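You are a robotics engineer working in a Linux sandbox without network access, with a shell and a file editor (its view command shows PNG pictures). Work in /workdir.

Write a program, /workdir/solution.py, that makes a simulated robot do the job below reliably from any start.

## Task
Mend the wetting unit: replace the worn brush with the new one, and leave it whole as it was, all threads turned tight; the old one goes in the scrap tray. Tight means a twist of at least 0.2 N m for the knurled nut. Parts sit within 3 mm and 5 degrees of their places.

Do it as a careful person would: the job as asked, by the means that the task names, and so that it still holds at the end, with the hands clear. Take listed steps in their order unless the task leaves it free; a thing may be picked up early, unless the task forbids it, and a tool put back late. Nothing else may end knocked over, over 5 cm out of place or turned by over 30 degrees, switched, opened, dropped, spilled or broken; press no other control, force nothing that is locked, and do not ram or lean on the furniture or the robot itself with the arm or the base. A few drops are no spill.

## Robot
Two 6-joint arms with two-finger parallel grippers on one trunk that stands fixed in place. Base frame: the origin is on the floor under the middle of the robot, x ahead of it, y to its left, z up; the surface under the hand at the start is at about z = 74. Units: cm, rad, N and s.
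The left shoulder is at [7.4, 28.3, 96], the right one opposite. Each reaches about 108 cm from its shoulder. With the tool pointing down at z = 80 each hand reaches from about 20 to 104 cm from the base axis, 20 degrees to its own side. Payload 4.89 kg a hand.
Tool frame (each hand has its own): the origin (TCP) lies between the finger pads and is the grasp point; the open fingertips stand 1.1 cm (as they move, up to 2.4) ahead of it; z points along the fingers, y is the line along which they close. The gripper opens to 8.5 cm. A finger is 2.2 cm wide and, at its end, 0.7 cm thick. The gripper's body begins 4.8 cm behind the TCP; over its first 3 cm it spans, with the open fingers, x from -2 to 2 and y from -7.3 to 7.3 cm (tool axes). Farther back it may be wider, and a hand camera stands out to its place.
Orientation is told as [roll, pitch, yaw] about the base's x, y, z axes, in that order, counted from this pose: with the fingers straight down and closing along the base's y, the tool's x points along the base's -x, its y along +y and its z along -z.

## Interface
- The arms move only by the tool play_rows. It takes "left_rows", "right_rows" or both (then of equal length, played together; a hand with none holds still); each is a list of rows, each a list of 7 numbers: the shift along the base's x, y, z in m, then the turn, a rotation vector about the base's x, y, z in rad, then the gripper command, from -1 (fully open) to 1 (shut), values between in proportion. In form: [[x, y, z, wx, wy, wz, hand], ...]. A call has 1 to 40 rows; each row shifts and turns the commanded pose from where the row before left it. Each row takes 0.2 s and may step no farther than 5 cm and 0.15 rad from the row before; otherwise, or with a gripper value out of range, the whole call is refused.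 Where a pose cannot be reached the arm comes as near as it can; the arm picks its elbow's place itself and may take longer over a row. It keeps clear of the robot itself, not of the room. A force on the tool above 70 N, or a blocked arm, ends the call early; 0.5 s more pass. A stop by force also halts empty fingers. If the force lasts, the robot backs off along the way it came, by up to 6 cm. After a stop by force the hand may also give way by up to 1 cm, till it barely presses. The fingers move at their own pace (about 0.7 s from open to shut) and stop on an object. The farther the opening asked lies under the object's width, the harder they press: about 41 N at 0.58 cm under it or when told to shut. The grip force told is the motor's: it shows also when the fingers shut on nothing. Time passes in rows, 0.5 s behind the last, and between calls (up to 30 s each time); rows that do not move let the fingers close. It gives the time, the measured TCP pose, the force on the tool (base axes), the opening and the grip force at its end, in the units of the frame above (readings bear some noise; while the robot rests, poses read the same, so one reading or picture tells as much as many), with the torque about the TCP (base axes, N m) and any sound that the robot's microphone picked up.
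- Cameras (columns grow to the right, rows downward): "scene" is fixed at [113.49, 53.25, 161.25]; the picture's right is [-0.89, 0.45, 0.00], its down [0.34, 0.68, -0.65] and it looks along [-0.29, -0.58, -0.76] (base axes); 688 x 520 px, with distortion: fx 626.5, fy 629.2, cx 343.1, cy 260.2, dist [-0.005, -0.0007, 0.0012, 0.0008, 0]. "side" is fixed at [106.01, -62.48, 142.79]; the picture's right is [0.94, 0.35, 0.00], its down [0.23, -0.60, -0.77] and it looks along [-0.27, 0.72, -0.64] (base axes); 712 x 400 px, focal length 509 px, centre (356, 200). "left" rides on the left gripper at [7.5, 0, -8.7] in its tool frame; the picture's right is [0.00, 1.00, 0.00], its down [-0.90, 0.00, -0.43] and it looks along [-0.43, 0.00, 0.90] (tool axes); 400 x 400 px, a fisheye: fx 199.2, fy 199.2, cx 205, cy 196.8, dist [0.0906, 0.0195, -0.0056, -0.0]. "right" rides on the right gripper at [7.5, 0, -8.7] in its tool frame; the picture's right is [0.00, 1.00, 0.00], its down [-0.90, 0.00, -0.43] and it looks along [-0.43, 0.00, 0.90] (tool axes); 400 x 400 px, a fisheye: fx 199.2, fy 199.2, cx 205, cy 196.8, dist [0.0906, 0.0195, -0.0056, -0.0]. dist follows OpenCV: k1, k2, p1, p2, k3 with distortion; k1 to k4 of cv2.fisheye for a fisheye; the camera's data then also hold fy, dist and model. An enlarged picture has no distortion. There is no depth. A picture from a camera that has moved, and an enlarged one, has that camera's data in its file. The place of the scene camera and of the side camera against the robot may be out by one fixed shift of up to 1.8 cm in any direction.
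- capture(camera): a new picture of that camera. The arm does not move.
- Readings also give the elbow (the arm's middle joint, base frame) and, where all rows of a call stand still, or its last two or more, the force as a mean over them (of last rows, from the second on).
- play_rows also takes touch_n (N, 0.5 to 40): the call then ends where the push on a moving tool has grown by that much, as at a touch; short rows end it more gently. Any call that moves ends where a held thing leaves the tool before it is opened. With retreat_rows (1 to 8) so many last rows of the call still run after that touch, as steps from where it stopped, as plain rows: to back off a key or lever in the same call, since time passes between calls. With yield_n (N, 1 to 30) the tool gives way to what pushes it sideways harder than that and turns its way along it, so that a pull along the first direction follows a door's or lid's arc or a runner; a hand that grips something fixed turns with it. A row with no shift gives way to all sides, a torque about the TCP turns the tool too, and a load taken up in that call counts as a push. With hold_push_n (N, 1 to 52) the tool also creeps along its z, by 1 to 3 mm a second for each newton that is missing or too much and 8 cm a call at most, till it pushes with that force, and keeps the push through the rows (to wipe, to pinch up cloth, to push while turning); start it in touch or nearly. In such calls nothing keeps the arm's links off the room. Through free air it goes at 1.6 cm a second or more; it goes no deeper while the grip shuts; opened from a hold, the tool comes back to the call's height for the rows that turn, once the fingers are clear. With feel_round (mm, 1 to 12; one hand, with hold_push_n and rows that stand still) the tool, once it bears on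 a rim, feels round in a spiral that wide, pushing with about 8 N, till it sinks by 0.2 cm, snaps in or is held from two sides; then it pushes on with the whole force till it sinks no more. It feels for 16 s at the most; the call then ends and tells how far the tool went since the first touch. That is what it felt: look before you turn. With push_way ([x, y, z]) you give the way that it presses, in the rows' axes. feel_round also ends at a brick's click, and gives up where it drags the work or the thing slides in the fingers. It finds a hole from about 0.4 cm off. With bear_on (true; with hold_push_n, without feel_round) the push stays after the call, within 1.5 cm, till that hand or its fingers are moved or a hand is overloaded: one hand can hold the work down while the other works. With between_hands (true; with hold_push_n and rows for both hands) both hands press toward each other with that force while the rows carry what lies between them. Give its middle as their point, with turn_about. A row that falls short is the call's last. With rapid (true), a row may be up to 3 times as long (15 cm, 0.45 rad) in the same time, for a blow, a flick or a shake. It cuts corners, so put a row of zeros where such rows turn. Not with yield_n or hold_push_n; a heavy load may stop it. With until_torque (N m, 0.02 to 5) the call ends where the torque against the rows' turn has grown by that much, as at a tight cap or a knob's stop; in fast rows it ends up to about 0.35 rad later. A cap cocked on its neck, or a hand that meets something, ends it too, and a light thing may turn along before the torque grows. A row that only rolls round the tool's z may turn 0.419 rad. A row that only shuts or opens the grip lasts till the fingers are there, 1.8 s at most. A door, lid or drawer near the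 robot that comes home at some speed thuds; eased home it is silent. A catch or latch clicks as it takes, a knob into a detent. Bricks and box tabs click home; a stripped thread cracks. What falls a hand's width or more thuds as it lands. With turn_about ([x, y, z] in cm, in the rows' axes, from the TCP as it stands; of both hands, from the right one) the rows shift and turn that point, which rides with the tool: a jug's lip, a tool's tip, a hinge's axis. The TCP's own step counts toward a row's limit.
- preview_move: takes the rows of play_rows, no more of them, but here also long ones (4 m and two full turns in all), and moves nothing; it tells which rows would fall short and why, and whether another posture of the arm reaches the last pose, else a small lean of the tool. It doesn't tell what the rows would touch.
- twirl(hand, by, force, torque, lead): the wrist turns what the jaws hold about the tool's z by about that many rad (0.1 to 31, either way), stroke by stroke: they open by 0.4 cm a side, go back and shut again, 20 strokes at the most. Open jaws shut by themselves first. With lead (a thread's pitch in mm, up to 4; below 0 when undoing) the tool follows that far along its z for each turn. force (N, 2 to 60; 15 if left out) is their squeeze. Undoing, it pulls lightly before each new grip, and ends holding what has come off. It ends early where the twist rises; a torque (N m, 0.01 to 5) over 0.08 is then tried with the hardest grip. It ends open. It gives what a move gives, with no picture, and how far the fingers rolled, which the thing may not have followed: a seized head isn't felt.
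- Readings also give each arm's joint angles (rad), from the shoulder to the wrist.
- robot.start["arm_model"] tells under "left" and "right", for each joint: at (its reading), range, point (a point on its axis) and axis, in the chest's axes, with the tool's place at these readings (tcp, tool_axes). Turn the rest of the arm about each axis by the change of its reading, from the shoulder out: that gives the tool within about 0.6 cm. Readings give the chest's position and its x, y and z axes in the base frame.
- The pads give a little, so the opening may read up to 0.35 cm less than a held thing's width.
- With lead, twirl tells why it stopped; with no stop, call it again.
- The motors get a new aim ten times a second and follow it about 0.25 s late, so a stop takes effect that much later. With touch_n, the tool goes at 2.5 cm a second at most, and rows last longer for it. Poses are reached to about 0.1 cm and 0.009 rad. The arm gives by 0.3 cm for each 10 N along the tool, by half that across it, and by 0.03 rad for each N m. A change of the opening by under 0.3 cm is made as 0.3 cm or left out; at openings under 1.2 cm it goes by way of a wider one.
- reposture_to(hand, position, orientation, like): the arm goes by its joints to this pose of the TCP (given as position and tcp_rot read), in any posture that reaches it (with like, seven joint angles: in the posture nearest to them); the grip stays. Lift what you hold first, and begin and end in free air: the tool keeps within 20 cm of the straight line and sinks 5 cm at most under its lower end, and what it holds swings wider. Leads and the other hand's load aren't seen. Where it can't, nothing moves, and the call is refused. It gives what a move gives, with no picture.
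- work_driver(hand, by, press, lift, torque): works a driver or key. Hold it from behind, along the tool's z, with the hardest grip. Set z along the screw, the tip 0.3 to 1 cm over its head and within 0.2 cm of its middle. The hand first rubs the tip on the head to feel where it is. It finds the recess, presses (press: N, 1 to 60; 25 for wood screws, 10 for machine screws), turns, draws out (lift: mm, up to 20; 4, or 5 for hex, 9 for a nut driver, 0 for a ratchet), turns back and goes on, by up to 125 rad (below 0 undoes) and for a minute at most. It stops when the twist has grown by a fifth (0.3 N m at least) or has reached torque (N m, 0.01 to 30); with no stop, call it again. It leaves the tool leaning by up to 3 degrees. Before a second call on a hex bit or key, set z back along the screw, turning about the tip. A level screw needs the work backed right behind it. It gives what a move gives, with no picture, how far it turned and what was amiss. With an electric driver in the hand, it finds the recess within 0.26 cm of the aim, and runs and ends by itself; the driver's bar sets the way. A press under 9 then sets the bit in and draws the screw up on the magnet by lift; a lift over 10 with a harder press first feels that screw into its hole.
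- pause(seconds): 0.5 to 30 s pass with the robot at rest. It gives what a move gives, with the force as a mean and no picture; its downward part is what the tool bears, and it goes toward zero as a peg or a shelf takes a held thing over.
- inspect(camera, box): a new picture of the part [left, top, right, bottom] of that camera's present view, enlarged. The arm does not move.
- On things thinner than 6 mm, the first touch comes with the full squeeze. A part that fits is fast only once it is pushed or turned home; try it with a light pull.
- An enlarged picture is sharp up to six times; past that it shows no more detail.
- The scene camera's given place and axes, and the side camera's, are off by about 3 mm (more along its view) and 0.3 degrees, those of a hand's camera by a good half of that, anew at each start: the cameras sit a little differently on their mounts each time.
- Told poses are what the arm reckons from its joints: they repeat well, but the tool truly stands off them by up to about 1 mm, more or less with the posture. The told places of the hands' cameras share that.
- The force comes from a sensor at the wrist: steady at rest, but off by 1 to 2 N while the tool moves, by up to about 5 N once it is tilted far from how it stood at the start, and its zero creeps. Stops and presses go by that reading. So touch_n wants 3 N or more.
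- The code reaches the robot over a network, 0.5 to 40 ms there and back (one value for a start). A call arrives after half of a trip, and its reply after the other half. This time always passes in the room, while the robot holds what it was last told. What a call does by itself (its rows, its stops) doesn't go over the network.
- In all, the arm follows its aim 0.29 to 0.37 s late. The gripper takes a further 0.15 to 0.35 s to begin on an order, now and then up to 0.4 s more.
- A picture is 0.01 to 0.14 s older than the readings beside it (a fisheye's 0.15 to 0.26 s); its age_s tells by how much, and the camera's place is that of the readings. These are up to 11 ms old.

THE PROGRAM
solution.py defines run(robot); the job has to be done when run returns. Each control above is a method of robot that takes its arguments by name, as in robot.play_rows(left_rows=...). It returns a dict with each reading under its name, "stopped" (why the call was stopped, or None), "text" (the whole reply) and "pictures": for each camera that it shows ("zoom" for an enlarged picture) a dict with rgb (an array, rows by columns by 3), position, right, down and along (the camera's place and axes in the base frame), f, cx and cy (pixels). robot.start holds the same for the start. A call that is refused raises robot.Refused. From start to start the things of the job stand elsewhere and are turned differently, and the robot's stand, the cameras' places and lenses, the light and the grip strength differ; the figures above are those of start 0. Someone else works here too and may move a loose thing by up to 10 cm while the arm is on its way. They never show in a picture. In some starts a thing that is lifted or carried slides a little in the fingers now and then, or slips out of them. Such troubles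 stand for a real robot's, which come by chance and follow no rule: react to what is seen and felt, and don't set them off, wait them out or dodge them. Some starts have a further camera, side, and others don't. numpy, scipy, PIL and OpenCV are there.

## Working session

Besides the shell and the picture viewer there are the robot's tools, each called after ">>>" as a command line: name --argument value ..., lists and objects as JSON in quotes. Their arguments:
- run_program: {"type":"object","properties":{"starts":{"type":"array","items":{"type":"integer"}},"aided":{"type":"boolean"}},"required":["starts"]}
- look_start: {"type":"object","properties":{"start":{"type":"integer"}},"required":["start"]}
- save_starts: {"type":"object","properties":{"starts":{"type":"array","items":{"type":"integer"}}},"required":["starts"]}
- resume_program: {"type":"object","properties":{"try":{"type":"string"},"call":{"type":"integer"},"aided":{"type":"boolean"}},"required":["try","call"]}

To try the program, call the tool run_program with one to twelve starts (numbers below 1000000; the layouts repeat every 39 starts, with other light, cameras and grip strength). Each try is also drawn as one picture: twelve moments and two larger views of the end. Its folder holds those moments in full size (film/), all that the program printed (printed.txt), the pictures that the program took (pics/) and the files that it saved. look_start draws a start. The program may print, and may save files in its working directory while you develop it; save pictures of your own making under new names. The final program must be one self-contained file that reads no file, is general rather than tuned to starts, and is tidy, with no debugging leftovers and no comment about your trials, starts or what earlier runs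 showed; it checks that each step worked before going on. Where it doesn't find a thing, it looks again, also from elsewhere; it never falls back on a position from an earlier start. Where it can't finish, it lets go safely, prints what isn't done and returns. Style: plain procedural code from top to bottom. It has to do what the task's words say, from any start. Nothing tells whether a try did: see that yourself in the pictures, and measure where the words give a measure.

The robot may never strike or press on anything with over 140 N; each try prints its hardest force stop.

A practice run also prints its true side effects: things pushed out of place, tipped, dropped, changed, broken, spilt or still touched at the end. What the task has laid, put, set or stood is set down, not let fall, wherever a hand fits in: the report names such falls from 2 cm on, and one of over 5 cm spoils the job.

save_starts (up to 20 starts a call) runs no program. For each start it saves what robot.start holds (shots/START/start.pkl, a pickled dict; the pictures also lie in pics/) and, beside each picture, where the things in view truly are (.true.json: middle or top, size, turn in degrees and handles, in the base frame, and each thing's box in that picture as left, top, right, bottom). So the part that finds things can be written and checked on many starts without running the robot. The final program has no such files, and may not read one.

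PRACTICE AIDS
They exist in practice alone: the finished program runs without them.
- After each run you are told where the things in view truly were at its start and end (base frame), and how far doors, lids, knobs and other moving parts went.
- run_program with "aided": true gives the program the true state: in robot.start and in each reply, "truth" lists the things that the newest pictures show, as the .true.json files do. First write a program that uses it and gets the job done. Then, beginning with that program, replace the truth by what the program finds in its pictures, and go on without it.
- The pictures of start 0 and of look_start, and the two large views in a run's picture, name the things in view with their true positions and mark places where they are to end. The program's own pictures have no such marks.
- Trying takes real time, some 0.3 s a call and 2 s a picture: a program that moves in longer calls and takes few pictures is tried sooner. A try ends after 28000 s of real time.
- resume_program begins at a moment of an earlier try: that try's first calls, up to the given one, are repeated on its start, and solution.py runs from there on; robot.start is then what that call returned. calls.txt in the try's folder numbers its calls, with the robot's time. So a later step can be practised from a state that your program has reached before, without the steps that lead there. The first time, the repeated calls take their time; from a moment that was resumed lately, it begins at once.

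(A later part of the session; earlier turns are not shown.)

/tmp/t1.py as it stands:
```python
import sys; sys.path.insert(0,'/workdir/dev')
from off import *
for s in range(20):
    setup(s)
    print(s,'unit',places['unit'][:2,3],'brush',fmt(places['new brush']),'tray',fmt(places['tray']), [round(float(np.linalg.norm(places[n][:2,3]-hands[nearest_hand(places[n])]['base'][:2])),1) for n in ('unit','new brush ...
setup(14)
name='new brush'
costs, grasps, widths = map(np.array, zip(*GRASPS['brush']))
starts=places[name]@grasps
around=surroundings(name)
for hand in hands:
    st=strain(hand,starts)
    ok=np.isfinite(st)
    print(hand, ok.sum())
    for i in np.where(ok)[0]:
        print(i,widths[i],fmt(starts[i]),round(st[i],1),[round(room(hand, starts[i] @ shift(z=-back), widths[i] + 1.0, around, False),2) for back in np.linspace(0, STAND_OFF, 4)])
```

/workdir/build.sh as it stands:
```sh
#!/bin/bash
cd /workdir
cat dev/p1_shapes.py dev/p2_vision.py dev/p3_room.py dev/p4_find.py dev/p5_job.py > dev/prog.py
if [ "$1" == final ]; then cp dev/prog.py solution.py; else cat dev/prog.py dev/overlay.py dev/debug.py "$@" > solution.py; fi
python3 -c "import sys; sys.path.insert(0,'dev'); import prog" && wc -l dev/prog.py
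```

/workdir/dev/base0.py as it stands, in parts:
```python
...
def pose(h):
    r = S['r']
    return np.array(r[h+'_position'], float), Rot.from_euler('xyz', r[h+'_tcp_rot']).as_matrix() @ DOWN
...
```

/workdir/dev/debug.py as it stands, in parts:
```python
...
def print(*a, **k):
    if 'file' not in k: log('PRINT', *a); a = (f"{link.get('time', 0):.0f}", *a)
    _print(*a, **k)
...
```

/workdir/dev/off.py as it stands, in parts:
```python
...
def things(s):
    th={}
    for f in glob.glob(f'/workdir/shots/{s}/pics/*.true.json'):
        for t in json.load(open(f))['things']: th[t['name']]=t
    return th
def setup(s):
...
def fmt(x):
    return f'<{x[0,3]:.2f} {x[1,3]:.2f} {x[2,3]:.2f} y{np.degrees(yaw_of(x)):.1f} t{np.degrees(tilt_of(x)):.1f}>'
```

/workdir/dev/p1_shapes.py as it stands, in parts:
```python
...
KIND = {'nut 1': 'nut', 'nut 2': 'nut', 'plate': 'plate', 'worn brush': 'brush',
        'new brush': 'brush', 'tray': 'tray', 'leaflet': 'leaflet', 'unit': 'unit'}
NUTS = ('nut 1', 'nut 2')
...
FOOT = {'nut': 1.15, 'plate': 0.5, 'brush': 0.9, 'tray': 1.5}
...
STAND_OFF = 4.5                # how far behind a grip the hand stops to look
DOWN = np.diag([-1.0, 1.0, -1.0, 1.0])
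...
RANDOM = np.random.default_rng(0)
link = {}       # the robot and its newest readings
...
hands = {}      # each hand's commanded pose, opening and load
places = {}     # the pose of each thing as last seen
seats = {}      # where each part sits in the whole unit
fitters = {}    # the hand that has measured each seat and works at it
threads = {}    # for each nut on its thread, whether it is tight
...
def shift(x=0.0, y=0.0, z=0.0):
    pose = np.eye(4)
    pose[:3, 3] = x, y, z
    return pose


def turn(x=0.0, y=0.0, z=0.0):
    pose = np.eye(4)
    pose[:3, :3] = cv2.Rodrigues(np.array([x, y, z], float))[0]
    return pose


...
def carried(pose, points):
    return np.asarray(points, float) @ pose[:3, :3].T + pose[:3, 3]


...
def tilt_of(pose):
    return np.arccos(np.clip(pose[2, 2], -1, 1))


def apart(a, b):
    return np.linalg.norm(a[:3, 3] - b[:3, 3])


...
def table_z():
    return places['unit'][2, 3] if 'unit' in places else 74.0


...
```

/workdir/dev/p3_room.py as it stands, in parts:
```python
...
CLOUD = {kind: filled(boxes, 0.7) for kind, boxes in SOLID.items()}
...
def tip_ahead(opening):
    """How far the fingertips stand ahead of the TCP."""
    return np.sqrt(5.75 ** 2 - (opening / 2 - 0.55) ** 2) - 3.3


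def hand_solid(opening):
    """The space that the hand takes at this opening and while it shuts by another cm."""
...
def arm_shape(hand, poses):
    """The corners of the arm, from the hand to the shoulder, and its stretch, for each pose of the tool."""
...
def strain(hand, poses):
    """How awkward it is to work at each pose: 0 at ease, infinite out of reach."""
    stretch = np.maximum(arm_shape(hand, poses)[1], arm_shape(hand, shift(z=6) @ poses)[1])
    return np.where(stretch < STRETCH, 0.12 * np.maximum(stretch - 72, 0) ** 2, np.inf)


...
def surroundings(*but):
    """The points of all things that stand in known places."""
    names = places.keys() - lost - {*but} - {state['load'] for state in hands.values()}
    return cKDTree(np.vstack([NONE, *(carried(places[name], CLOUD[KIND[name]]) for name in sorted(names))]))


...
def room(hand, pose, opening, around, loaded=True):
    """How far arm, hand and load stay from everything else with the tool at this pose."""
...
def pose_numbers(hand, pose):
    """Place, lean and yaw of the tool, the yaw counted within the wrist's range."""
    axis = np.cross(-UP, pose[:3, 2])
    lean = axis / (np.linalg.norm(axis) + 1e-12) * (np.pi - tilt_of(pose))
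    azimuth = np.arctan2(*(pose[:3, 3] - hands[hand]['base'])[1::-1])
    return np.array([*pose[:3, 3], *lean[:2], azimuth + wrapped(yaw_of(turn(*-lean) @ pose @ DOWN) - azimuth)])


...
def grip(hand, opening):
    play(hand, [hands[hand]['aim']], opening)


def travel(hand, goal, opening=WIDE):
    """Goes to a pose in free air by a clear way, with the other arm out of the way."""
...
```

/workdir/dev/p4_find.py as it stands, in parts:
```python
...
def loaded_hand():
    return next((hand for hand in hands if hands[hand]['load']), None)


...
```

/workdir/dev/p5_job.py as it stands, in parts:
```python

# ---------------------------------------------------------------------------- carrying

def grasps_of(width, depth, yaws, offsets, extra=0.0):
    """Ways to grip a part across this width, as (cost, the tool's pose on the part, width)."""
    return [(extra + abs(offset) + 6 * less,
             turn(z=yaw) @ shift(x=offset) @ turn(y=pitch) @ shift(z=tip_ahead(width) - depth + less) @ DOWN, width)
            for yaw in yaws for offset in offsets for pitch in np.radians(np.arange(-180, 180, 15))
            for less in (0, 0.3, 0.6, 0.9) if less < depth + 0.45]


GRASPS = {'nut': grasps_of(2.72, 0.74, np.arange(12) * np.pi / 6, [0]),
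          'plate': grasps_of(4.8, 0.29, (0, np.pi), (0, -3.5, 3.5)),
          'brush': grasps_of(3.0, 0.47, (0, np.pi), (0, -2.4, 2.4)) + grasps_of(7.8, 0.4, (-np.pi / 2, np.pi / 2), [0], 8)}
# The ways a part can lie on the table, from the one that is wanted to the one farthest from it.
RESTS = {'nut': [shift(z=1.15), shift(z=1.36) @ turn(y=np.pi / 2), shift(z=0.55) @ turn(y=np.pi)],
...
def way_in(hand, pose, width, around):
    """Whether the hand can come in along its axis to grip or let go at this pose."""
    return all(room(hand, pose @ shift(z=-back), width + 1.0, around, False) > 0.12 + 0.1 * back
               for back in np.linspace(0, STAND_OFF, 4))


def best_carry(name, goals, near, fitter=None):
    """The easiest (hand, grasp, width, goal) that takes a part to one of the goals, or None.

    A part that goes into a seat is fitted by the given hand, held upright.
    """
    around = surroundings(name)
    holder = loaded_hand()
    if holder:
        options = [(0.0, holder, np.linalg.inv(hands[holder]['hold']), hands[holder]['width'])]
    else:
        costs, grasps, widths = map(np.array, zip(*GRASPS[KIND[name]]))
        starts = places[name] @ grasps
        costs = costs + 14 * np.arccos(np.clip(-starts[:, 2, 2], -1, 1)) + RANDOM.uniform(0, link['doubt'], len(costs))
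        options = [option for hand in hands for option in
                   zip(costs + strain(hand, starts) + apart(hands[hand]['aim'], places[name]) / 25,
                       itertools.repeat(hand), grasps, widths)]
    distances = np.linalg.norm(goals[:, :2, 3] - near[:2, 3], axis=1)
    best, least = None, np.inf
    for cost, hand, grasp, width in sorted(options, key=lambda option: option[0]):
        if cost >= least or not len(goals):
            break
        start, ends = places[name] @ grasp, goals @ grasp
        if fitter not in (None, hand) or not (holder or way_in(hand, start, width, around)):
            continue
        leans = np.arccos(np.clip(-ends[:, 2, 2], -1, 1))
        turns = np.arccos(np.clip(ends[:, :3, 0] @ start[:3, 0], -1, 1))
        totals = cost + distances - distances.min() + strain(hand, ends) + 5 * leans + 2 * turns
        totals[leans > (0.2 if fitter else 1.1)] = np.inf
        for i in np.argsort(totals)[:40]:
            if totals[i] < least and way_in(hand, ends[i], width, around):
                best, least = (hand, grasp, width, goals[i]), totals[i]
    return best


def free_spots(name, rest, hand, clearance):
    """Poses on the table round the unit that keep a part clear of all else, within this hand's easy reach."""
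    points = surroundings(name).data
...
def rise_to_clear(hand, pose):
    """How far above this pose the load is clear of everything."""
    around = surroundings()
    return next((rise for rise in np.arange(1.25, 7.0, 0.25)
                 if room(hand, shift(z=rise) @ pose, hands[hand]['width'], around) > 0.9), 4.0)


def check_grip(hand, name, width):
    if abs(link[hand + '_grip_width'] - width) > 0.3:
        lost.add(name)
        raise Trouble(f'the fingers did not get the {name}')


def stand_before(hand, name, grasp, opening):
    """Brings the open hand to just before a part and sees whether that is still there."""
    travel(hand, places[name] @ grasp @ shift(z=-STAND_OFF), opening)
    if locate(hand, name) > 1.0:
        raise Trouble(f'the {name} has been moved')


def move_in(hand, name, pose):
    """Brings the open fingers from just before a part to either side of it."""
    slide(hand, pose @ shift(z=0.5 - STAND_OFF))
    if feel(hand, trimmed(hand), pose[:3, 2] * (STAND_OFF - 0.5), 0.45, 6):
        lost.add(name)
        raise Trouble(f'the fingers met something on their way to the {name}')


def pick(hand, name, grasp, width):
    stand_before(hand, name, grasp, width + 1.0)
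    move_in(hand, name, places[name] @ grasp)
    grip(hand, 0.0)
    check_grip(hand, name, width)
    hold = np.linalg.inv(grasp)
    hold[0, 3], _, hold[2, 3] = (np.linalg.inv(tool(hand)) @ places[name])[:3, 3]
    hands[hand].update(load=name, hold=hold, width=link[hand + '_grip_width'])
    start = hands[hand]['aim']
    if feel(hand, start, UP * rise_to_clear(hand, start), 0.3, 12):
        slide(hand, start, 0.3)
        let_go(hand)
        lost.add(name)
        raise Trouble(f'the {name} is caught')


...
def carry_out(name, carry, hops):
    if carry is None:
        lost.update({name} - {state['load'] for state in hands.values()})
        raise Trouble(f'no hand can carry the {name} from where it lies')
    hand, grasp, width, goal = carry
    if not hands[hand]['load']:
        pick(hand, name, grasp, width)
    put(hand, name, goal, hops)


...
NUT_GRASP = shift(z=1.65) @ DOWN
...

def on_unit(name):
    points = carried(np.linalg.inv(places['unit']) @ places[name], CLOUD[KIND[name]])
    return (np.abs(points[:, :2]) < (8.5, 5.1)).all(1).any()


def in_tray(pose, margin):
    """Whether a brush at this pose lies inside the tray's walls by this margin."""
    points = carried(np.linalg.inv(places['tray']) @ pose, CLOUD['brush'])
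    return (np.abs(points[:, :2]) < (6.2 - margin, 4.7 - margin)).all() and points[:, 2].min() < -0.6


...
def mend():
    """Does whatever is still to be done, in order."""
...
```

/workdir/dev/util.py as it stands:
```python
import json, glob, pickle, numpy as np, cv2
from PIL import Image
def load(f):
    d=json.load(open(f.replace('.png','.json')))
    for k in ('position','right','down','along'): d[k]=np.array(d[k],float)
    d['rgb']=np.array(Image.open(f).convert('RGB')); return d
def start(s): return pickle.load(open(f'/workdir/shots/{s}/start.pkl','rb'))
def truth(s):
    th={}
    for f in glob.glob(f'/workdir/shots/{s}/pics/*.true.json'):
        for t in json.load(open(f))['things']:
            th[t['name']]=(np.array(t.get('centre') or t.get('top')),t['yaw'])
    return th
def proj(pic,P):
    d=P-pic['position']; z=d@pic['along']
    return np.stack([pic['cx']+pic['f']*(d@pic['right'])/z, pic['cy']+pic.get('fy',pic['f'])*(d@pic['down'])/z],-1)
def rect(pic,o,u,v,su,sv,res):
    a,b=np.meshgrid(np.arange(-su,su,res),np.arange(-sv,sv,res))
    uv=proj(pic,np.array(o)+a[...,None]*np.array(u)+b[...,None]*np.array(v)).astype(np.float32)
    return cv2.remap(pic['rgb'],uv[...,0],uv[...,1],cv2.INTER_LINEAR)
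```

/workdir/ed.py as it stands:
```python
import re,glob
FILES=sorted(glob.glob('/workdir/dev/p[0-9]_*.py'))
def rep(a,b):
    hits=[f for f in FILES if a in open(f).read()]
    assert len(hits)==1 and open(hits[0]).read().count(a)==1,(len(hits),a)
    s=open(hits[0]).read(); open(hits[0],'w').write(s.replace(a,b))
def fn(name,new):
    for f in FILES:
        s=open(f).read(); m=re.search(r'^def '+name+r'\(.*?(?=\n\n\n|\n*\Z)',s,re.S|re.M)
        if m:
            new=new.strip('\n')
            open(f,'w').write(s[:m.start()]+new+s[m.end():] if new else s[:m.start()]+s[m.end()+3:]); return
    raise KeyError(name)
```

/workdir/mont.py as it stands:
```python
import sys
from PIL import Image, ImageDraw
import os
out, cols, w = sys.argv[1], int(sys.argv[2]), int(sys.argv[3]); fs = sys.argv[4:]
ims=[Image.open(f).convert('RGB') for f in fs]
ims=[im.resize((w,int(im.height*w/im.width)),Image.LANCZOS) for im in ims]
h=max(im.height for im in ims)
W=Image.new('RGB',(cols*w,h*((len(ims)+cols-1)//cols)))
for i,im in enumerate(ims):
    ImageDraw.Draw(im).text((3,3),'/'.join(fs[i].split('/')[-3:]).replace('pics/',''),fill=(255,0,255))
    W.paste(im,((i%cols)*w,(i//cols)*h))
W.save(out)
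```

```bash
cd /workdir && sed -i "s/for t in json.load(open(f))\['things'\]: th\[t\['name'\]\]=t/for t in json.load(open(f))['things']: th[t['name']]={'centre':t.get('top'),**t}/" dev/off.py && python3 /tmp/t1.py
```

```text
0 unit [79.  0.] brush <93.30 -18.30 74.90 y49.0 t0.0> tray <93.20 18.60 75.50 y69.0 t0.0> [84.2, 90.5, 90.3]
1 unit [ 89. -15.] brush <92.00 -34.10 74.90 y-102.0 t0.0> tray <104.00 2.10 75.50 y95.0 t0.0> [87.3, 86.3, 105.8]
2 unit [84.  0.] brush <75.60 -23.00 74.90 y117.0 t0.0> tray <76.80 18.80 75.50 y59.0 t0.0> [88.6, 72.1, 74.5]
3 unit [69. -5.] brush <57.50 0.80 74.90 y-134.0 t0.0> tray <79.80 18.90 75.50 y85.0 t0.0> [73.1, 65.9, 77.3]
4 unit [74.  0.] brush <82.20 -15.30 74.90 y138.0 t0.0> tray <89.50 18.80 75.50 y100.0 t0.0> [79.9, 80.7, 86.7]
5 unit [ 74. -10.] brush <65.40 -22.20 74.90 y-124.0 t0.0> tray <70.60 12.10 75.50 y70.0 t0.0> [75.1, 62.6, 71.2]
6 unit [ 79. -10.] brush <74.10 -26.80 74.90 y100.0 t0.0> tray <77.70 8.00 75.50 y90.0 t0.0> [79.7, 69.8, 79.4]
7 unit [ 74. -10.] brush <79.70 -27.80 74.90 y-44.0 t0.0> tray <85.30 10.60 75.50 y107.0 t0.0> [75.1, 75.0, 85.3]
8 unit [74.  0.] brush <64.60 -9.60 74.90 y102.0 t0.0> tray <80.90 29.10 75.50 y117.0 t0.0> [79.9, 67.0, 76.0]
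9 unit [ 69. -15.] brush <73.00 -29.10 74.90 y-26.0 t0.0> tray <82.00 6.90 75.50 y103.0 t0.0> [68.5, 68.2, 83.7]
10 unit [74. -5.] brush <84.70 -17.90 74.90 y-166.0 t0.0> tray <89.30 13.80 75.50 y89.0 t0.0> [77.4, 82.3, 88.0]
11 unit [74.  0.] brush <82.50 -24.70 74.90 y174.0 t0.0> tray <87.00 20.20 75.50 y64.0 t0.0> [79.9, 78.5, 83.9]
12 unit [ 69. -10.] brush <79.30 -3.10 74.90 y102.0 t0.0> tray <62.80 15.70 75.50 y57.0 t0.0> [70.7, 83.0, 62.6]
13 unit [ 79. -10.] brush <92.50 -26.80 74.90 y92.0 t0.0> tray <85.70 7.50 75.50 y54.0 t0.0> [79.7, 87.8, 86.8]
14 unit [79.  0.] brush <96.00 1.90 74.90 y-111.0 t0.0> tray <93.40 16.80 75.50 y107.0 t0.0> [84.2, 98.5, 91.0]
15 unit [ 69. -10.] brush <74.60 -23.90 74.90 y131.0 t0.0> tray <65.70 14.10 75.50 y114.0 t0.0> [70.6, 70.9, 65.9]
16 unit [84.  0.] brush <73.50 -14.50 74.90 y-180.0 t0.0> tray <85.70 19.60 75.50 y93.0 t0.0> [88.6, 72.9, 82.8]
17 unit [74. -5.] brush <88.90 -11.90 74.90 y-23.0 t0.0> tray <81.30 22.60 75.50 y80.0 t0.0> [77.4, 88.2, 77.8]
18 unit [ 79. -15.] brush <88.40 -38.90 74.90 y106.0 t0.0> tray <79.30 13.20 75.50 y70.0 t0.0> [77.8, 82.4, 78.7]
19 unit [84. -5.] brush <95.00 -7.50 74.90 y-169.0 t0.0> tray <86.70 19.80 75.50 y84.0 t0.0> [86.3, 95.5, 83.7]
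right 76
56 3.0 <95.66 1.01 76.55 y69.0 t150.0> 8.9 [np.float64(-4.21), np.float64(-3.73), np.float64(-2.23), np.float64(-0.83)]
57 3.0 <95.61 0.87 76.81 y69.0 t150.0> 8.7 [np.float64(-4.44), np.float64(-3.42), np.float64(-1.94), np.float64(-0.56)]
58 3.0 <95.55 0.73 77.07 y69.0 t150.0> 8.6 [np.float64(-4.47), np.float64(-3.12), np.float64(-1.66), np.float64(-0.3)]
59 3.0 <95.50 0.59 77.33 y69.0 t150.0> 8.4 [np.float64(-4.29), np.float64(-2.82), np.float64(-1.38), np.float64(-0.03)]
60 3.0 <95.52 0.65 76.24 y69.0 t135.0> 4.2 [np.float64(-3.27), np.float64(-2.21), np.float64(-1.12), np.float64(0.03)]
61 3.0 <95.44 0.45 76.46 y69.0 t135.0> 3.9 [np.float64(-3.04), np.float64(-2.0), np.float64(-0.89), np.float64(0.25)]
62 3.0 <95.37 0.25 76.67 y69.0 t135.0> 3.7 [np.float64(-2.81), np.float64(-1.79), np.float64(-0.66), np.float64(0.48)]
63 3.0 <95.29 0.05 76.88 y69.0 t135.0> 3.5 [np.float64(-2.6), np.float64(-1.57), np.float64(-0.43), np.float64(0.71)]
64 3.0 <95.41 0.36 75.85 y69.0 t120.0> 3.6 [np.float64(-4.73), np.float64(-4.37), np.float64(-3.54), np.float64(-2.3)]
65 3.0 <95.32 0.12 76.00 y69.0 t120.0> 3.3 [np.float64(-4.44), np.float64(-4.34), np.float64(-3.3), np.float64(-2.06)]
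66 3.0 <95.22 -0.12 76.15 y69.0 t120.0> 3.1 [np.float64(-4.15), np.float64(-4.2), np.float64(-3.05), np.float64(-1.81)]
67 3.0 <95.13 -0.36 76.30 y69.0 t120.0> 2.8 [np.float64(-4.09), np.float64(-4.0), np.float64(-2.8), np.float64(-1.57)]
156 3.0 <96.38 2.89 76.24 y69.0 t135.0> 6.8 [np.float64(-4.74), np.float64(-3.72), np.float64(-2.45), np.float64(-1.4)]
157 3.0 <96.30 2.69 76.46 y69.0 t135.0> 6.5 [np.float64(-4.75), np.float64(-3.48), np.float64(-2.21), np.float64(-1.18)]
158 3.0 <96.23 2.49 76.67 y69.0 t135.0> 6.2 [np.float64(-4.45), np.float64(-3.22), np.float64(-2.02), np.float64(-0.96)]
159 3.0 <96.15 2.29 76.88 y69.0 t135.0> 5.9 [np.float64(-4.12), np.float64(-2.95), np.float64(-1.82), np.float64(-0.73)]
160 3.0 <96.27 2.60 75.85 y69.0 t120.0> 6.0 [np.float64(-4.55), np.float64(-4.69), np.float64(-4.29), np.float64(-3.95)]
161 3.0 <96.18 2.36 76.00 y69.0 t120.0> 5.7 [np.float64(-4.45), np.float64(-4.85), np.float64(-4.47), np.float64(-3.7)]
162 3.0 <96.08 2.12 76.15 y69.0 t120.0> 5.3 [np.float64(-4.25), np.float64(-4.6), np.float64(-4.51), np.float64(-3.45)]
163 3.0 <95.99 1.88 76.30 y69.0 t120.0> 5.0 [np.float64(-4.1), np.float64(-4.3), np.float64(-4.39), np.float64(-3.19)]
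248 3.0 <94.80 -1.23 76.55 y69.0 t150.0> 5.9 [np.float64(-2.35), np.float64(-0.97), np.float64(0.15), np.float64(1.1)]
249 3.0 <94.75 -1.37 76.81 y69.0 t150.0> 5.8 [np.float64(-2.06), np.float64(-0.7), np.float64(0.34), np.float64(1.29)]
250 3.0 <94.69 -1.51 77.07 y69.0 t150.0> 5.6 [np.float64(-1.78), np.float64(-0.44), np.float64(0.53), np.float64(1.48)]
251 3.0 <94.64 -1.65 77.33 y69.0 t150.0> 5.5 [np.float64(-1.51), np.float64(-0.23), np.float64(0.72), np.float64(1.67)]
252 3.0 <94.66 -1.60 76.24 y69.0 t135.0> 2.2 [np.float64(-2.01), np.float64(-0.86), np.float64(0.29), np.float64(1.42)]
253 3.0 <94.58 -1.79 76.46 y69.0 t135.0> 2.1 [np.float64(-1.78), np.float64(-0.63), np.float64(0.52), np.float64(1.64)]
254 3.0 <94.51 -1.99 76.67 y69.0 t135.0> 1.9 [np.float64(-1.55), np.float64(-0.39), np.float64(0.75), np.float64(1.86)]
255 3.0 <94.43 -2.19 76.88 y69.0 t135.0> 1.8 [np.float64(-1.32), np.float64(-0.16), np.float64(0.97), np.float64(2.08)]
256 3.0 <94.55 -1.88 75.85 y69.0 t120.0> 1.8 [np.float64(-4.08), np.float64(-3.12), np.float64(-1.93), np.float64(-0.76)]
257 3.0 <94.46 -2.12 76.00 y69.0 t120.0> 1.6 [np.float64(-3.95), np.float64(-2.89), np.float64(-1.7), np.float64(-0.52)]
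258 3.0 <94.36 -2.36 76.15 y69.0 t120.0> 1.5 [np.float64(-3.78), np.float64(-2.65), np.float64(-1.46), np.float64(-0.29)]
259 3.0 <94.27 -2.61 76.30 y69.0 t120.0> 1.3 [np.float64(-3.57), np.float64(-2.41), np.float64(-1.22), np.float64(-0.06)]
320 3.0 <95.41 0.36 75.85 y-111.0 t120.0> 3.6 [np.float64(-4.73), np.float64(-4.37), np.float64(-3.54), np.float64(-2.36)]
321 3.0 <95.32 0.12 76.00 y-111.0 t120.0> 3.3 [np.float64(-4.46), np.float64(-4.34), np.float64(-3.3), np.float64(-2.21)]
322 3.0 <95.22 -0.12 76.15 y-111.0 t120.0> 3.1 [np.float64(-4.31), np.float64(-4.2), np.float64(-3.05), np.float64(-2.06)]
323 3.0 <95.13 -0.36 76.30 y-111.0 t120.0> 2.8 [np.float64(-4.16), np.float64(-4.0), np.float64(-2.8), np.float64(-1.91)]
324 3.0 <95.52 0.65 76.24 y-111.0 t135.0> 4.2 [np.float64(-3.27), np.float64(-2.21), np.float64(-1.12), np.float64(0.03)]
325 3.0 <95.44 0.45 76.46 y-111.0 t135.0> 3.9 [np.float64(-3.04), np.float64(-2.0), np.float64(-0.89), np.float64(0.25)]
326 3.0 <95.37 0.25 76.67 y-111.0 t135.0> 3.7 [np.float64(-2.81), np.float64(-1.79), np.float64(-0.66), np.float64(0.48)]
327 3.0 <95.29 0.05 76.88 y-111.0 t135.0> 3.5 [np.float64(-2.6), np.float64(-1.57), np.float64(-0.43), np.float64(0.71)]
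328 3.0 <95.66 1.01 76.55 y-111.0 t150.0> 8.9 [np.float64(-4.21), np.float64(-3.73), np.float64(-2.23), np.float64(-0.83)]
329 3.0 <95.61 0.87 76.81 y-111.0 t150.0> 8.7 [np.float64(-4.44), np.float64(-3.42), np.float64(-1.94), np.float64(-0.56)]
330 3.0 <95.55 0.73 77.07 y-111.0 t150.0> 8.6 [np.float64(-4.47), np.float64(-3.12), np.float64(-1.66), np.float64(-0.3)]
331 3.0 <95.50 0.59 77.33 y-111.0 t150.0> 8.4 [np.float64(-4.29), np.float64(-2.82), np.float64(-1.38), np.float64(-0.03)]
416 3.0 <94.55 -1.88 75.85 y-111.0 t120.0> 1.8 [np.float64(-4.61), np.float64(-3.86), np.float64(-3.11), np.float64(-2.36)]
417 3.0 <94.46 -2.12 76.00 y-111.0 t120.0> 1.6 [np.float64(-4.46), np.float64(-3.71), np.float64(-2.96), np.float64(-2.21)]
418 3.0 <94.36 -2.36 76.15 y-111.0 t120.0> 1.5 [np.float64(-4.31), np.float64(-3.56), np.float64(-2.81), np.float64(-2.06)]
419 3.0 <94.27 -2.61 76.30 y-111.0 t120.0> 1.3 [np.float64(-4.16), np.float64(-3.41), np.float64(-2.66), np.float64(-1.91)]
420 3.0 <94.66 -1.60 76.24 y-111.0 t135.0> 2.2 [np.float64(-2.01), np.float64(-0.86), np.float64(0.29), np.float64(1.42)]
421 3.0 <94.58 -1.79 76.46 y-111.0 t135.0> 2.1 [np.float64(-1.78), np.float64(-0.63), np.float64(0.52), np.float64(1.64)]
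422 3.0 <94.51 -1.99 76.67 y-111.0 t135.0> 1.9 [np.float64(-1.55), np.float64(-0.39), np.float64(0.75), np.float64(1.86)]
423 3.0 <94.43 -2.19 76.88 y-111.0 t135.0> 1.8 [np.float64(-1.32), np.float64(-0.16), np.float64(0.97), np.float64(2.08)]
424 3.0 <94.80 -1.23 76.55 y-111.0 t150.0> 5.9 [np.float64(-2.35), np.float64(-0.97), np.float64(0.15), np.float64(1.1)]
425 3.0 <94.75 -1.37 76.81 y-111.0 t150.0> 5.8 [np.float64(-2.06), np.float64(-0.7), np.float64(0.34), np.float64(1.29)]
426 3.0 <94.69 -1.51 77.07 y-111.0 t150.0> 5.6 [np.float64(-1.78), np.float64(-0.44), np.float64(0.53), np.float64(1.48)]
427 3.0 <94.64 -1.65 77.33 y-111.0 t150.0> 5.5 [np.float64(-1.51), np.float64(-0.23), np.float64(0.72), np.float64(1.67)]
512 3.0 <96.27 2.60 75.85 y-111.0 t120.0> 6.0 [np.float64(-4.61), np.float64(-4.69), np.float64(-4.29), np.float64(-3.95)]
513 3.0 <96.18 2.36 76.00 y-111.0 t120.0> 5.7 [np.float64(-4.46), np.float64(-4.85), np.float64(-4.47), np.float64(-3.7)]
514 3.0 <96.08 2.12 76.15 y-111.0 t120.0> 5.3 [np.float64(-4.31), np.float64(-4.6), np.float64(-4.51), np.float64(-3.45)]
515 3.0 <95.99 1.88 76.30 y-111.0 t120.0> 5.0 [np.float64(-4.16), np.float64(-4.3), np.float64(-4.39), np.float64(-3.19)]
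516 3.0 <96.38 2.89 76.24 y-111.0 t135.0> 6.8 [np.float64(-4.74), np.float64(-3.72), np.float64(-2.45), np.float64(-1.4)]
517 3.0 <96.30 2.69 76.46 y-111.0 t135.0> 6.5 [np.float64(-4.75), np.float64(-3.48), np.float64(-2.21), np.float64(-1.18)]
518 3.0 <96.23 2.49 76.67 y-111.0 t135.0> 6.2 [np.float64(-4.45), np.float64(-3.22), np.float64(-2.02), np.float64(-0.96)]
519 3.0 <96.15 2.29 76.88 y-111.0 t135.0> 5.9 [np.float64(-4.12), np.float64(-2.95), np.float64(-1.82), np.float64(-0.73)]
621 7.8 <95.36 2.15 75.59 y-21.0 t135.0> 8.0 [np.float64(-5.27), np.float64(-5.06), np.float64(-3.76), np.float64(-2.11)]
622 7.8 <95.16 2.22 75.80 y-21.0 t135.0> 7.7 [np.float64(-5.14), np.float64(-5.13), np.float64(-3.44), np.float64(-1.78)]
623 7.8 <94.96 2.30 76.01 y-21.0 t135.0> 7.5 [np.float64(-5.1), np.float64(-4.84), np.float64(-3.12), np.float64(-1.45)]
624 7.8 <95.21 2.20 75.39 y-21.0 t120.0> 9.1 [np.float64(-4.92), np.float64(-5.09), np.float64(-4.91), np.float64(-5.29)]
625 7.8 <94.97 2.30 75.54 y-21.0 t120.0> 8.8 [np.float64(-5.03), np.float64(-5.08), np.float64(-5.02), np.float64(-5.38)]
626 7.8 <94.73 2.39 75.69 y-21.0 t120.0> 8.4 [np.float64(-5.23), np.float64(-5.13), np.float64(-5.06), np.float64(-5.25)]
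672 7.8 <95.21 2.20 75.39 y159.0 t120.0> 9.1 [np.float64(-5.07), np.float64(-5.09), np.float64(-4.91), np.float64(-5.29)]
673 7.8 <94.97 2.30 75.54 y159.0 t120.0> 8.8 [np.float64(-5.03), np.float64(-5.08), np.float64(-5.02), np.float64(-5.38)]
674 7.8 <94.73 2.39 75.69 y159.0 t120.0> 8.4 [np.float64(-5.23), np.float64(-5.13), np.float64(-5.06), np.float64(-5.25)]
675 7.8 <95.36 2.15 75.59 y159.0 t135.0> 8.0 [np.float64(-5.27), np.float64(-5.06), np.float64(-3.76), np.float64(-2.11)]
676 7.8 <95.16 2.22 75.80 y159.0 t135.0> 7.7 [np.float64(-5.14), np.float64(-5.13), np.float64(-3.44), np.float64(-1.78)]
677 7.8 <94.96 2.30 76.01 y159.0 t135.0> 7.5 [np.float64(-5.1), np.float64(-4.84), np.float64(-3.12), np.float64(-1.58)]
left 9
672 7.8 <95.21 2.20 75.39 y159.0 t120.0> 0.0 [np.float64(-5.07), np.float64(-4.32), np.float64(-3.57), np.float64(-2.82)]
673 7.8 <94.97 2.30 75.54 y159.0 t120.0> 0.0 [np.float64(-4.92), np.float64(-4.17), np.float64(-3.42), np.float64(-2.67)]
674 7.8 <94.73 2.39 75.69 y159.0 t120.0> 0.0 [np.float64(-4.77), np.float64(-4.02), np.float64(-3.27), np.float64(-2.55)]
675 7.8 <95.36 2.15 75.59 y159.0 t135.0> 0.2 [np.float64(-2.26), np.float64(-2.32), np.float64(-2.2), np.float64(-1.61)]
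676 7.8 <95.16 2.22 75.80 y159.0 t135.0> 0.1 [np.float64(-2.32), np.float64(-2.32), np.float64(-2.07), np.float64(-1.58)]
677 7.8 <94.96 2.30 76.01 y159.0 t135.0> 0.1 [np.float64(-2.32), np.float64(-2.32), np.float64(-2.05), np.float64(-1.58)]
678 7.8 <95.55 2.07 75.74 y159.0 t150.0> 2.3 [np.float64(-0.24), np.float64(-0.24), np.float64(-0.16), np.float64(0.19)]
679 7.8 <95.41 2.13 76.00 y159.0 t150.0> 2.1 [np.float64(-0.24), np.float64(-0.24), np.float64(-0.16), np.float64(0.38)]
680 7.8 <95.27 2.18 76.26 y159.0 t150.0> 2.0 [np.float64(-0.24), np.float64(-0.16), np.float64(-0.16), np.float64(0.57)]
```

```bash
cd /workdir && cat > /tmp/t1.py <<'EOF'
import sys; sys.path.insert(0,'/workdir/dev')
from off import *
setup(14)
name='new brush'
costs, grasps, widths = map(np.array, zip(*GRASPS['brush']))
starts=places[name]@grasps
for hand,i in (('left',678),('right',255),('right',60)):
    for only in ('leaflet','tray','unit','plate'):
        around=surroundings(*(places.keys()-{only}))
        print(hand,i,only,[round(float(room(hand, starts[i] @ shift(z=-back), widths[i] + 1.0, around, False)),2) for back in np.linspace(0, STAND_OFF, 4)])
    print(arm_shape(hand,starts[i][None])[0].round(1))
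print(things(14)['leaflet'])
for s in range(20):
    t=things(s).get('leaflet'); print(s, t and (t['centre'],t['yaw']))
EOF
python3 /tmp/t1.py; python3 mont.py /tmp/m.png 2 700 shots/14/pics/000_scene.png shots/14/pics/000_side.png
```

```text
left 678 leaflet [0.0, 1.3, 2.6, 3.0]
left 678 tray [0.0, 0.88, 1.79, 1.79]
left 678 unit [-0.16, 0.85, 0.87, 0.87]
left 678 plate [-0.24, -0.24, 0.52, 1.43]
[[[ 86.6   5.5  92.4]
  [ 84.2   6.4  96.7]
  [ 75.9   8.7  91.7]
  [ 79.5  21.6  91.7]
  [ 45.2  31.1 108.2]
  [ 41.6  18.2 108.2]
  [  2.4  29.1  96. ]]]
right 255 leaflet [-1.32, -0.16, 0.97, 2.08]
right 255 tray [0.43, 1.49, 2.55, 3.0]
right 255 unit [0.43, 1.49, 2.55, 3.0]
right 255 plate [0.43, 1.49, 2.55, 3.0]
[[[ 89.6 -14.9  90.5]
  [ 88.3 -18.2  94. ]
  [ 79.3 -19.3  89.7]
  [ 81.  -32.6  89.7]
  [ 46.5 -36.9 107.8]
  [ 44.8 -23.6 107.8]
  [  4.3 -28.7  96. ]]]
right 60 leaflet [-3.27, -2.21, -1.12, 0.03]
right 60 tray [-0.21, 0.85, 1.91, 2.97]
right 60 unit [-0.21, 0.85, 1.91, 2.97]
right 60 plate [-0.21, 0.85, 1.91, 2.97]
[[[ 90.7 -12.   89.8]
  [ 89.4 -15.3  93.4]
  [ 80.5 -16.7  88.9]
  [ 82.6 -30.   88.9]
  [ 47.1 -35.5 104.6]
  [ 45.  -22.3 104.6]
  [  3.9 -28.8  96. ]]]
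{'centre': [48.7, -5.3, 87.3], 'name': 'leaflet', 'size': [42.0, 19.3, 26.5], 'yaw': 73.0, 'tilt': 0, 'foot_top_z': [74.0, 100.5], 'box': [-51, -6, 131, 167]}
0 ([49.7, -7.6, 87.3], 89.0)
1 ([66.6, -20.3, 87.3], 101.0)
2 ([50.9, -5.6, 87.3], 79.0)
3 None
4 None
5 ([46.9, -0.5, 87.3], 95.0)
6 ([56.0, 0.2, 87.3], 96.0)
7 ([50.7, -2.1, 87.3], 78.0)
8 ([43.8, 3.1, 87.3], 106.0)
9 ([46.1, -9.8, 87.3], 89.0)
10 ([49.6, -10.7, 87.3], 91.0)
11 ([46.1, -54.9, 81.6], -80.0)
12 ([37.8, 0.3, 87.3], 82.0)
13 ([49.8, -19.1, 87.3], 69.0)
14 ([48.7, -5.3, 87.3], 73.0)
15 ([40.8, 0.7, 87.3], 82.0)
16 ([50.6, -9.0, 87.3], 95.0)
17 ([44.3, -2.6, 87.3], 73.0)
18 ([47.9, -11.6, 87.3], 83.0)
19 ([62.6, -17.7, 87.3], 81.0)
```

View /tmp/m.png

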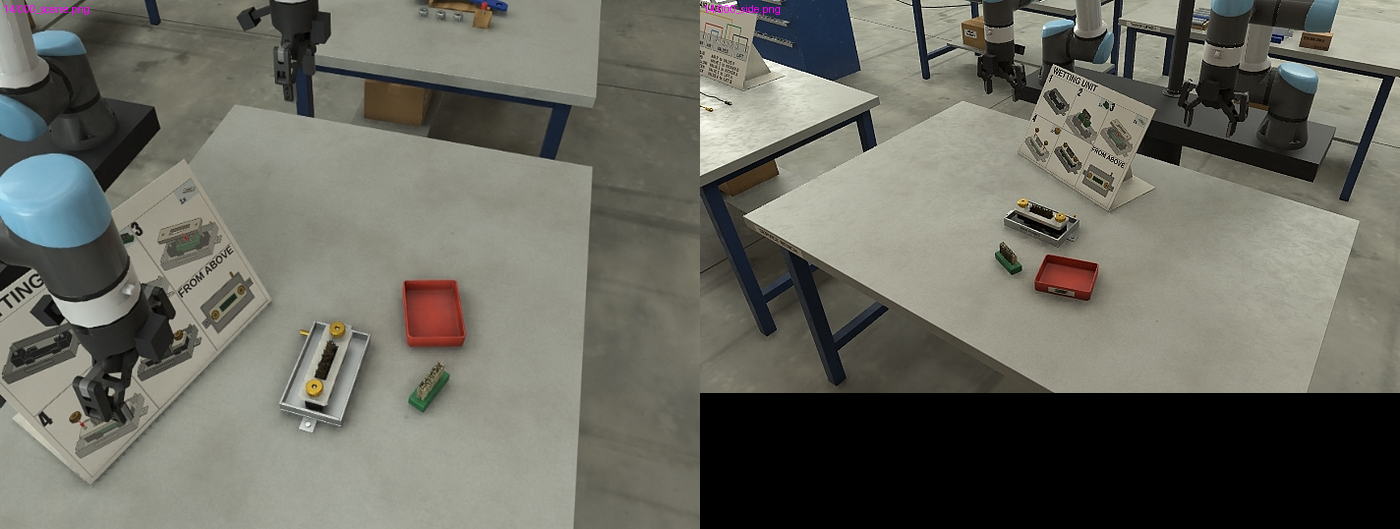

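```bash
cd /workdir && cat > /tmp/e1.py <<'EOF'
import sys; sys.path.insert(0,'/workdir')
from ed import *
s=open('dev/p5_job.py').read()
a=s.index('def on_unit'); b=s.index('def in_tray'); s=s[:a]+s[b:]
a=s.index('def grasps_of'); b=s.index('# The ways a part can lie')
s=s[:a]+'''# A grasp is a cost, the tool's pose on the part before the grip and after it, and the width gripped.

def grasps_of(width, depth, yaws, offsets, extra=0.0):
    """Ways to grip a part squarely across this width."""
    poses = [(extra + abs(offset) + 6 * less,
              turn(z=yaw) @ shift(x=offset) @ turn(y=pitch) @ shift(z=tip_ahead(width) - depth + less) @ DOWN)
             for yaw in yaws for offset in offsets for pitch in np.radians(np.arange(-180, 180, 10))
             for less in (0, 0.3, 0.6, 0.9) if less < depth + 0.45]
    return [(cost, pose, pose, width) for cost, pose in poses]


def tipping_grasps():
    """Ways to grip a far brush with the hand leant over its side; the pads tip it square as they shut."""
    grasps, boxes = [], hand_solid(4.0)
    for yaw, pitch, lean in itertools.product((0, np.pi), np.radians(range(-50, 51, 10)), (-0.28, -0.14, 0.14, 0.28)):
        held = turn(z=yaw) @ turn(y=pitch) @ shift(z=2.1) @ DOWN
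        before = turn(x=lean) @ held
        grasps.append((5 + 15 * abs(lean), shift(z=0.2 - FOOT['brush'] - lowest(boxes, before)) @ before, held, 3.0))
    return grasps


GRASPS = {'nut': grasps_of(2.72, 0.74, np.arange(12) * np.pi / 6, [0]),
          'plate': grasps_of(4.8, 0.29, (0, np.pi), (0, -3.5, 3.5)),
          'brush': [*grasps_of(3.0, 0.47, (0, np.pi), (0, -2.4, 2.4)), *tipping_grasps(),
                    *grasps_of(7.8, 0.4, (-np.pi / 2, np.pi / 2), [0], 10)]}
'''+s[b:]
s=s.replace('''carrying

# A grasp''','''carrying
# A grasp''')
open('dev/p5_job.py','w').write(s)
fn('gap','''
def lowest(boxes, pose):
    return (carried(pose, boxes[:, :3])[:, 2] - boxes[:, 3:] @ np.abs(pose[2, :3])).min()


def gap(boxes, pose, around):
    """How far a solid at this pose stays from the table and the things around, up to 3 cm."""
    points = (around.data - pose[:3, 3]) @ pose[:3, :3]
    points = points[(np.abs(points) < (np.abs(boxes[:, :3]) + boxes[:, 3:]).max(0) + 3).all(1)].T
    beyond = (np.abs(points - boxes[:, :3, None]) - boxes[:, 3:, None]).max(1)
    return min(lowest(boxes, pose) - table_z(), beyond.min(initial=3.0))
''')
fn('best_carry','''
def best_carry(name, goals, near, fitter=None):
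    """The easiest (hand, grasp, goal) that takes a part to one of the goals, or None.

    A part that goes into a seat is fitted by the given hand, held upright.
    """
    around = surroundings(name)
    holder = loaded_hand()
    if holder:
        held = np.linalg.inv(hands[holder]['hold'])
        options = [(0.0, holder, (0.0, held, held, hands[holder]['width']))]
    else:
        grasps = GRASPS[KIND[name]]
        starts = places[name] @ np.array([grasp[1] for grasp in grasps])
        costs = RANDOM.uniform(0, link['doubt'], len(grasps)) + [grasp[0] for grasp in grasps]
        costs += 14 * np.arccos(np.clip(-starts[:, 2, 2], -1, 1))
        options = [option for hand in hands for option in
                   zip(costs + strain(hand, starts) + apart(hands[hand]['aim'], places[name]) / 25,
                       itertools.repeat(hand), grasps)]
    distances = np.linalg.norm(goals[:, :2, 3] - near[:2, 3], axis=1)
    best, least = None, np.inf
    for cost, hand, grasp in sorted(options, key=lambda option: option[0]):
        if cost >= least or not len(goals):
            break
        start, ends, width = places[name] @ grasp[1], goals @ grasp[2], grasp[3]
        if fitter not in (None, hand) or not (holder or way_in(hand, start, width, around)):
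            continue
        leans = np.arccos(np.clip(-ends[:, 2, 2], -1, 1))
        turns = np.arccos(np.clip(ends[:, :3, 0] @ start[:3, 0], -1, 1))
        totals = cost + distances - distances.min() + strain(hand, ends) + 5 * leans + 2 * turns
        totals[leans > (0.2 if fitter else 1.1)] = np.inf
        for i in np.argsort(totals)[:40]:
            if totals[i] < least and way_in(hand, ends[i], width, around):
                best, least = (hand, grasp, goals[i]), totals[i]
    return best
''')
rep('''def pick(hand, name, grasp, width):
    stand_before(hand, name, grasp, width + 1.0)
    move_in(hand, name, places[name] @ grasp)
    grip(hand, 0.0)
    check_grip(hand, name, width)
    hold = np.linalg.inv(grasp)
''','''def pick(hand, name, grasp):
    _, before, held, width = grasp
    stand_before(hand, name, before, width + 1.0)
    move_in(hand, name, places[name] @ before)
    grip(hand, 0.0)
    check_grip(hand, name, width)
    hold = np.linalg.inv(held)
    places[name] = shift(z=0.43 * width * tilt_of(before @ hold)) @ places[name]
''')
rep('''    hand, grasp, width, goal = carry
    if not hands[hand]['load']:
        pick(hand, name, grasp, width)''','''    hand, grasp, goal = carry
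    if not hands[hand]['load']:
        pick(hand, name, grasp)''')
EOF
python3 /tmp/e1.py && ./build.sh && cat > dev/t_plan.py <<'EOF'
import sys,time; sys.path.insert(0,'/workdir/dev')
from off import *
from multiprocessing import Pool
T=[0]; NOTES=[]
def play(hand, poses, opening=None, **limit):
    st=hands[hand]; st['aim']=poses[-1]; T[0]+=0.2*len(poses)+.5
    if opening is not None: st['opening']=opening; link[hand+'_grip_width']=st['width'] if st['load'] else opening
    if st['load']: places[st['load']]=st['aim']@st['hold']
P.play=play
def pick(hand,name,grasp):
    _,before,held,width=grasp
    travel(hand, places[name] @ before @ shift(z=-STAND_OFF), width+1)
    hands[hand].update(aim=places[name]@before,load=name,hold=np.linalg.inv(held),width=width); link[hand+'_grip_width']=width
    t=180-np.degrees(tilt_of(hands[hand]['aim']))
    if t>1 or grasp[0]>0: NOTES.append(f'{name[:5]}:{hand[0]}w{width}t{t:.0f}r{np.degrees(tilt_of(before@np.linalg.inv(held))):.0f}c{grasp[0]:.0f}')
    play(hand,[shift(z=rise_to_clear(hand,hands[hand]['aim']))@hands[hand]['aim']])
def put(hand,name,goal,hops):
    end=goal@np.linalg.inv(hands[hand]['hold']); travel(hand,shift(z=rise_to_clear(hand,end))@end)
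    hands[hand].update(load=None,aim=end@shift(z=-STAND_OFF)); places[name]=goal; link[hand+'_grip_width']+=1; N[0]+=1
def unscrew(name):
    hand=fitters[name]
    for y in (np.pi,0): 
        travel(hand,places[name]@turn(z=y)@NUT_GRASP@shift(z=-STAND_OFF),3.6)
    del threads[name]; places[name]=shift(z=2.3)@places[name]
    hands[hand].update(aim=places[name]@NUT_GRASP,load=name,hold=np.linalg.inv(NUT_GRASP),width=2.7); link[hand+'_grip_width']=2.7
def screw_on(name):
    travel(fitters[name],places[name]@NUT_GRASP@shift(z=-STAND_OFF),3.6); threads[name]=True; places[name]=seats[name]
N=[0]
P.pick,P.put,P.unscrew,P.screw_on=pick,put,unscrew,screw_on
P.keep_track=lambda:None; P.locate=lambda *a,**k:0
def one(job):
    s,k=job; setup(s); threads.update({n:True for n in NUTS}); NOTES.clear(); N[0]=0; T[0]=0
    r=np.random.default_rng(s*100+k)
    if k:
        name=('new brush','new brush','tray')[k%3]
        for _ in range(100):
            a=r.uniform(0,6.3); d=r.uniform(5,10); p=shift(d*np.cos(a),d*np.sin(a))@places[name]@turn(z=r.uniform(-3,3) if name!='tray' else 0)
            if surroundings(name).query(carried(p,CLOUD[KIND[name]]))[0].min()>2 and p[0,3]<105: places[name]=p; break
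    info=f"brush {fmt(places['new brush'])} tray {fmt(places['tray'])}"
    t=time.time()
    try: mend(); res='ok'
    except Trouble as e: res='FAIL '+str(e)+info
    return f'{s},{k} {res} n{N[0]} cpu{time.time()-t:.0f} '+' '.join(NOTES)
if __name__=='__main__':
    jobs=eval(sys.argv[1])
    with Pool(4) as p:
        out=list(p.imap(one,jobs))
    for o in out:
        if len(sys.argv)>2 or 'FAIL' in o or ':' in o or 'n8' not in o: print(o)
    print(len(out))
EOF
nproc; time OMP_NUM_THREADS=1 python3 dev/t_plan.py "[(s,0) for s in range(20)]" v
```

```text
1297 dev/prog.py
2
0,0 ok n8 cpu6 worn :lw3.0t10r0c0 new b:rw3.0t10r0c0
1,0 FAIL the worn brush cannot be brought to its placebrush <92.00 -34.10 74.90 y-102.0 t0.0> tray <104.00 2.10 75.50 y95.0 t0.0> n7 cpu18 plate:rw4.8t0r0c2 worn :lw3.0t25r16c9 worn :lw3.0t10r0c0 worn :lw3.0t10r0c0 worn :lw3.0t10r0c0
2,0 FAIL the left hand finds no clear waybrush <75.60 -23.00 74.90 y117.0 t0.0> tray <76.80 18.80 75.50 y59.0 t0.0> n3 cpu13 
3,0 ok n8 cpu5 
4,0 ok n8 cpu5 
5,0 ok n8 cpu20 
6,0 ok n8 cpu7 nut 2:rw2.72t10r0c0
7,0 ok n8 cpu6 
8,0 FAIL the left hand finds no clear waybrush <64.60 -9.60 74.90 y102.0 t0.0> tray <80.90 29.10 75.50 y117.0 t0.0> n3 cpu18 
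9,0 ok n8 cpu6 
10,0 ok n8 cpu7 
11,0 FAIL the left hand finds no clear waybrush <82.50 -24.70 74.90 y174.0 t0.0> tray <87.00 20.20 75.50 y64.0 t0.0> n3 cpu16 
12,0 FAIL the right hand finds no clear waybrush <79.30 -3.10 74.90 y102.0 t0.0> tray <62.80 15.70 75.50 y57.0 t0.0> n3 cpu20 
13,0 ok n8 cpu7 worn :lw3.0t10r0c0
14,0 FAIL the left hand finds no clear waybrush <96.00 1.90 74.90 y-111.0 t0.0> tray <93.40 16.80 75.50 y107.0 t0.0> n3 cpu14 worn :lw3.0t10r0c0
15,0 FAIL the right hand finds no clear waybrush <74.60 -23.90 74.90 y131.0 t0.0> tray <65.70 14.10 75.50 y114.0 t0.0> n3 cpu19 
16,0 ok n8 cpu7 
17,0 ok n8 cpu6 new b:rw3.0t10r0c0
18,0 ok n8 cpu6 worn :rw3.0t10r0c0
19,0 ok n8 cpu7 worn :lw3.0t10r0c0 new b:rw3.0t10r0c6 nut 2:lw2.72t10r0c0
20
real	0m54.937s
user	1m47.089s
sys	0m0.285s
```

```bash
cd /workdir && cat > /tmp/t2.py <<'EOF'
import sys; sys.path.insert(0,'/workdir/dev')
from t_plan import *
_r=P.route
def route(hand,goal,opening):
    r=_r(hand,goal,opening)
    if r is None:
        print('NO ROUTE',hand,hands[hand]['load'],fmt(hands[hand]['aim']@DOWN),fmt(goal@DOWN),opening)
        around=surroundings()
        for e in (hands[hand]['aim'],goal):
            print(pose_numbers(hand,e).round(2),[round(float(room(hand,shift(z=z)@e,opening,around)),2) for z in (0,.5,1,2,3,5,9,15,22)])
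        print({k:fmt(v) for k,v in places.items()})
    return r
P.route=route
for s in (2,12,14): print(one((s,0)))
EOF
python3 /tmp/t2.py
```

```text
NO ROUTE left worn brush <84.00 0.00 80.75 y90.0 t0.0> <76.80 18.80 78.45 y89.0 t0.0> 3.0
[84.    0.   80.75  0.   -0.    1.57] [0.95, 1.45, 1.6, 1.6, 1.6, 3.0, 3.0, -inf, -inf]
[76.8  18.8  78.45  0.   -0.    1.55] [1.12, 1.12, 1.12, 1.12, 1.65, 3.0, 3.0, 3.0, 3.0]
{'nut 1': '<79.00 -12.50 75.15 y90.0 t0.0>', 'nut 2': '<86.50 15.00 75.15 y90.0 t0.0>', 'plate': '<71.50 0.00 74.50 y90.0 t0.0>', 'worn brush': '<84.00 0.00 78.85 y90.0 t0.0>', 'unit': '<84.00 0.00 74.00 y90.0 t0.0>', 'new brush': '<75.60 -23.00 74.90 y117.0 t0.0>', 'tray': '<76.80 18.80 75.50 y59.0 t0.0>', 'leaflet': '<50.90 -5.60 74.00 y79.0 t0.0>'}
2,0 FAIL the left hand finds no clear waybrush <75.60 -23.00 74.90 y117.0 t0.0> tray <76.80 18.80 75.50 y59.0 t0.0> n3 cpu6 
NO ROUTE right worn brush <69.00 -10.00 80.75 y90.0 t0.0> <62.80 15.70 78.45 y87.0 t0.0> 3.0
[ 69.   -10.    80.75   0.    -0.     1.57] [0.95, 1.45, 1.6, 1.6, 1.6, 3.0, 3.0, 3.0, 3.0]
[62.8  15.7  78.45  0.   -0.    1.52] [1.12, 1.12, 1.12, 1.12, 1.65, 3.0, 3.0, 3.0, 3.0]
{'nut 1': '<64.00 -22.50 75.15 y90.0 t0.0>', 'nut 2': '<64.00 2.50 75.15 y90.0 t0.0>', 'plate': '<56.50 -10.00 74.50 y90.0 t0.0>', 'worn brush': '<69.00 -10.00 78.85 y90.0 t0.0>', 'unit': '<69.00 -10.00 74.00 y90.0 t0.0>', 'new brush': '<79.30 -3.10 74.90 y102.0 t0.0>', 'tray': '<62.80 15.70 75.50 y57.0 t0.0>', 'leaflet': '<37.80 0.30 74.00 y82.0 t0.0>'}
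12,0 FAIL the right hand finds no clear waybrush <79.30 -3.10 74.90 y102.0 t0.0> tray <62.80 15.70 75.50 y57.0 t0.0> n3 cpu10 
NO ROUTE left worn brush <79.00 0.33 80.72 y90.0 t10.0> <93.16 17.03 78.42 y137.0 t10.0> 3.0
[79.    0.33 80.72 -0.17  0.    1.57] [0.95, 1.45, 1.6, 1.6, 1.6, 3.0, 3.0, 3.0, 3.0]
[93.16 17.03 78.42 -0.12 -0.13  2.39] [1.12, 1.12, 1.12, 1.12, 1.65, 3.0, 3.0, 3.0, 3.0]
{'nut 1': '<74.00 -12.50 75.15 y90.0 t0.0>', 'nut 2': '<74.00 12.50 75.15 y90.0 t0.0>', 'plate': '<66.50 -10.00 74.50 y90.0 t0.0>', 'worn brush': '<79.00 0.00 78.85 y90.0 t0.0>', 'unit': '<79.00 0.00 74.00 y90.0 t0.0>', 'new brush': '<96.00 1.90 74.90 y-111.0 t0.0>', 'tray': '<93.40 16.80 75.50 y107.0 t0.0>', 'leaflet': '<48.70 -5.30 74.00 y73.0 t0.0>'}
14,0 FAIL the left hand finds no clear waybrush <96.00 1.90 74.90 y-111.0 t0.0> tray <93.40 16.80 75.50 y107.0 t0.0> n3 cpu6 worn :lw3.0t10r0c0
```

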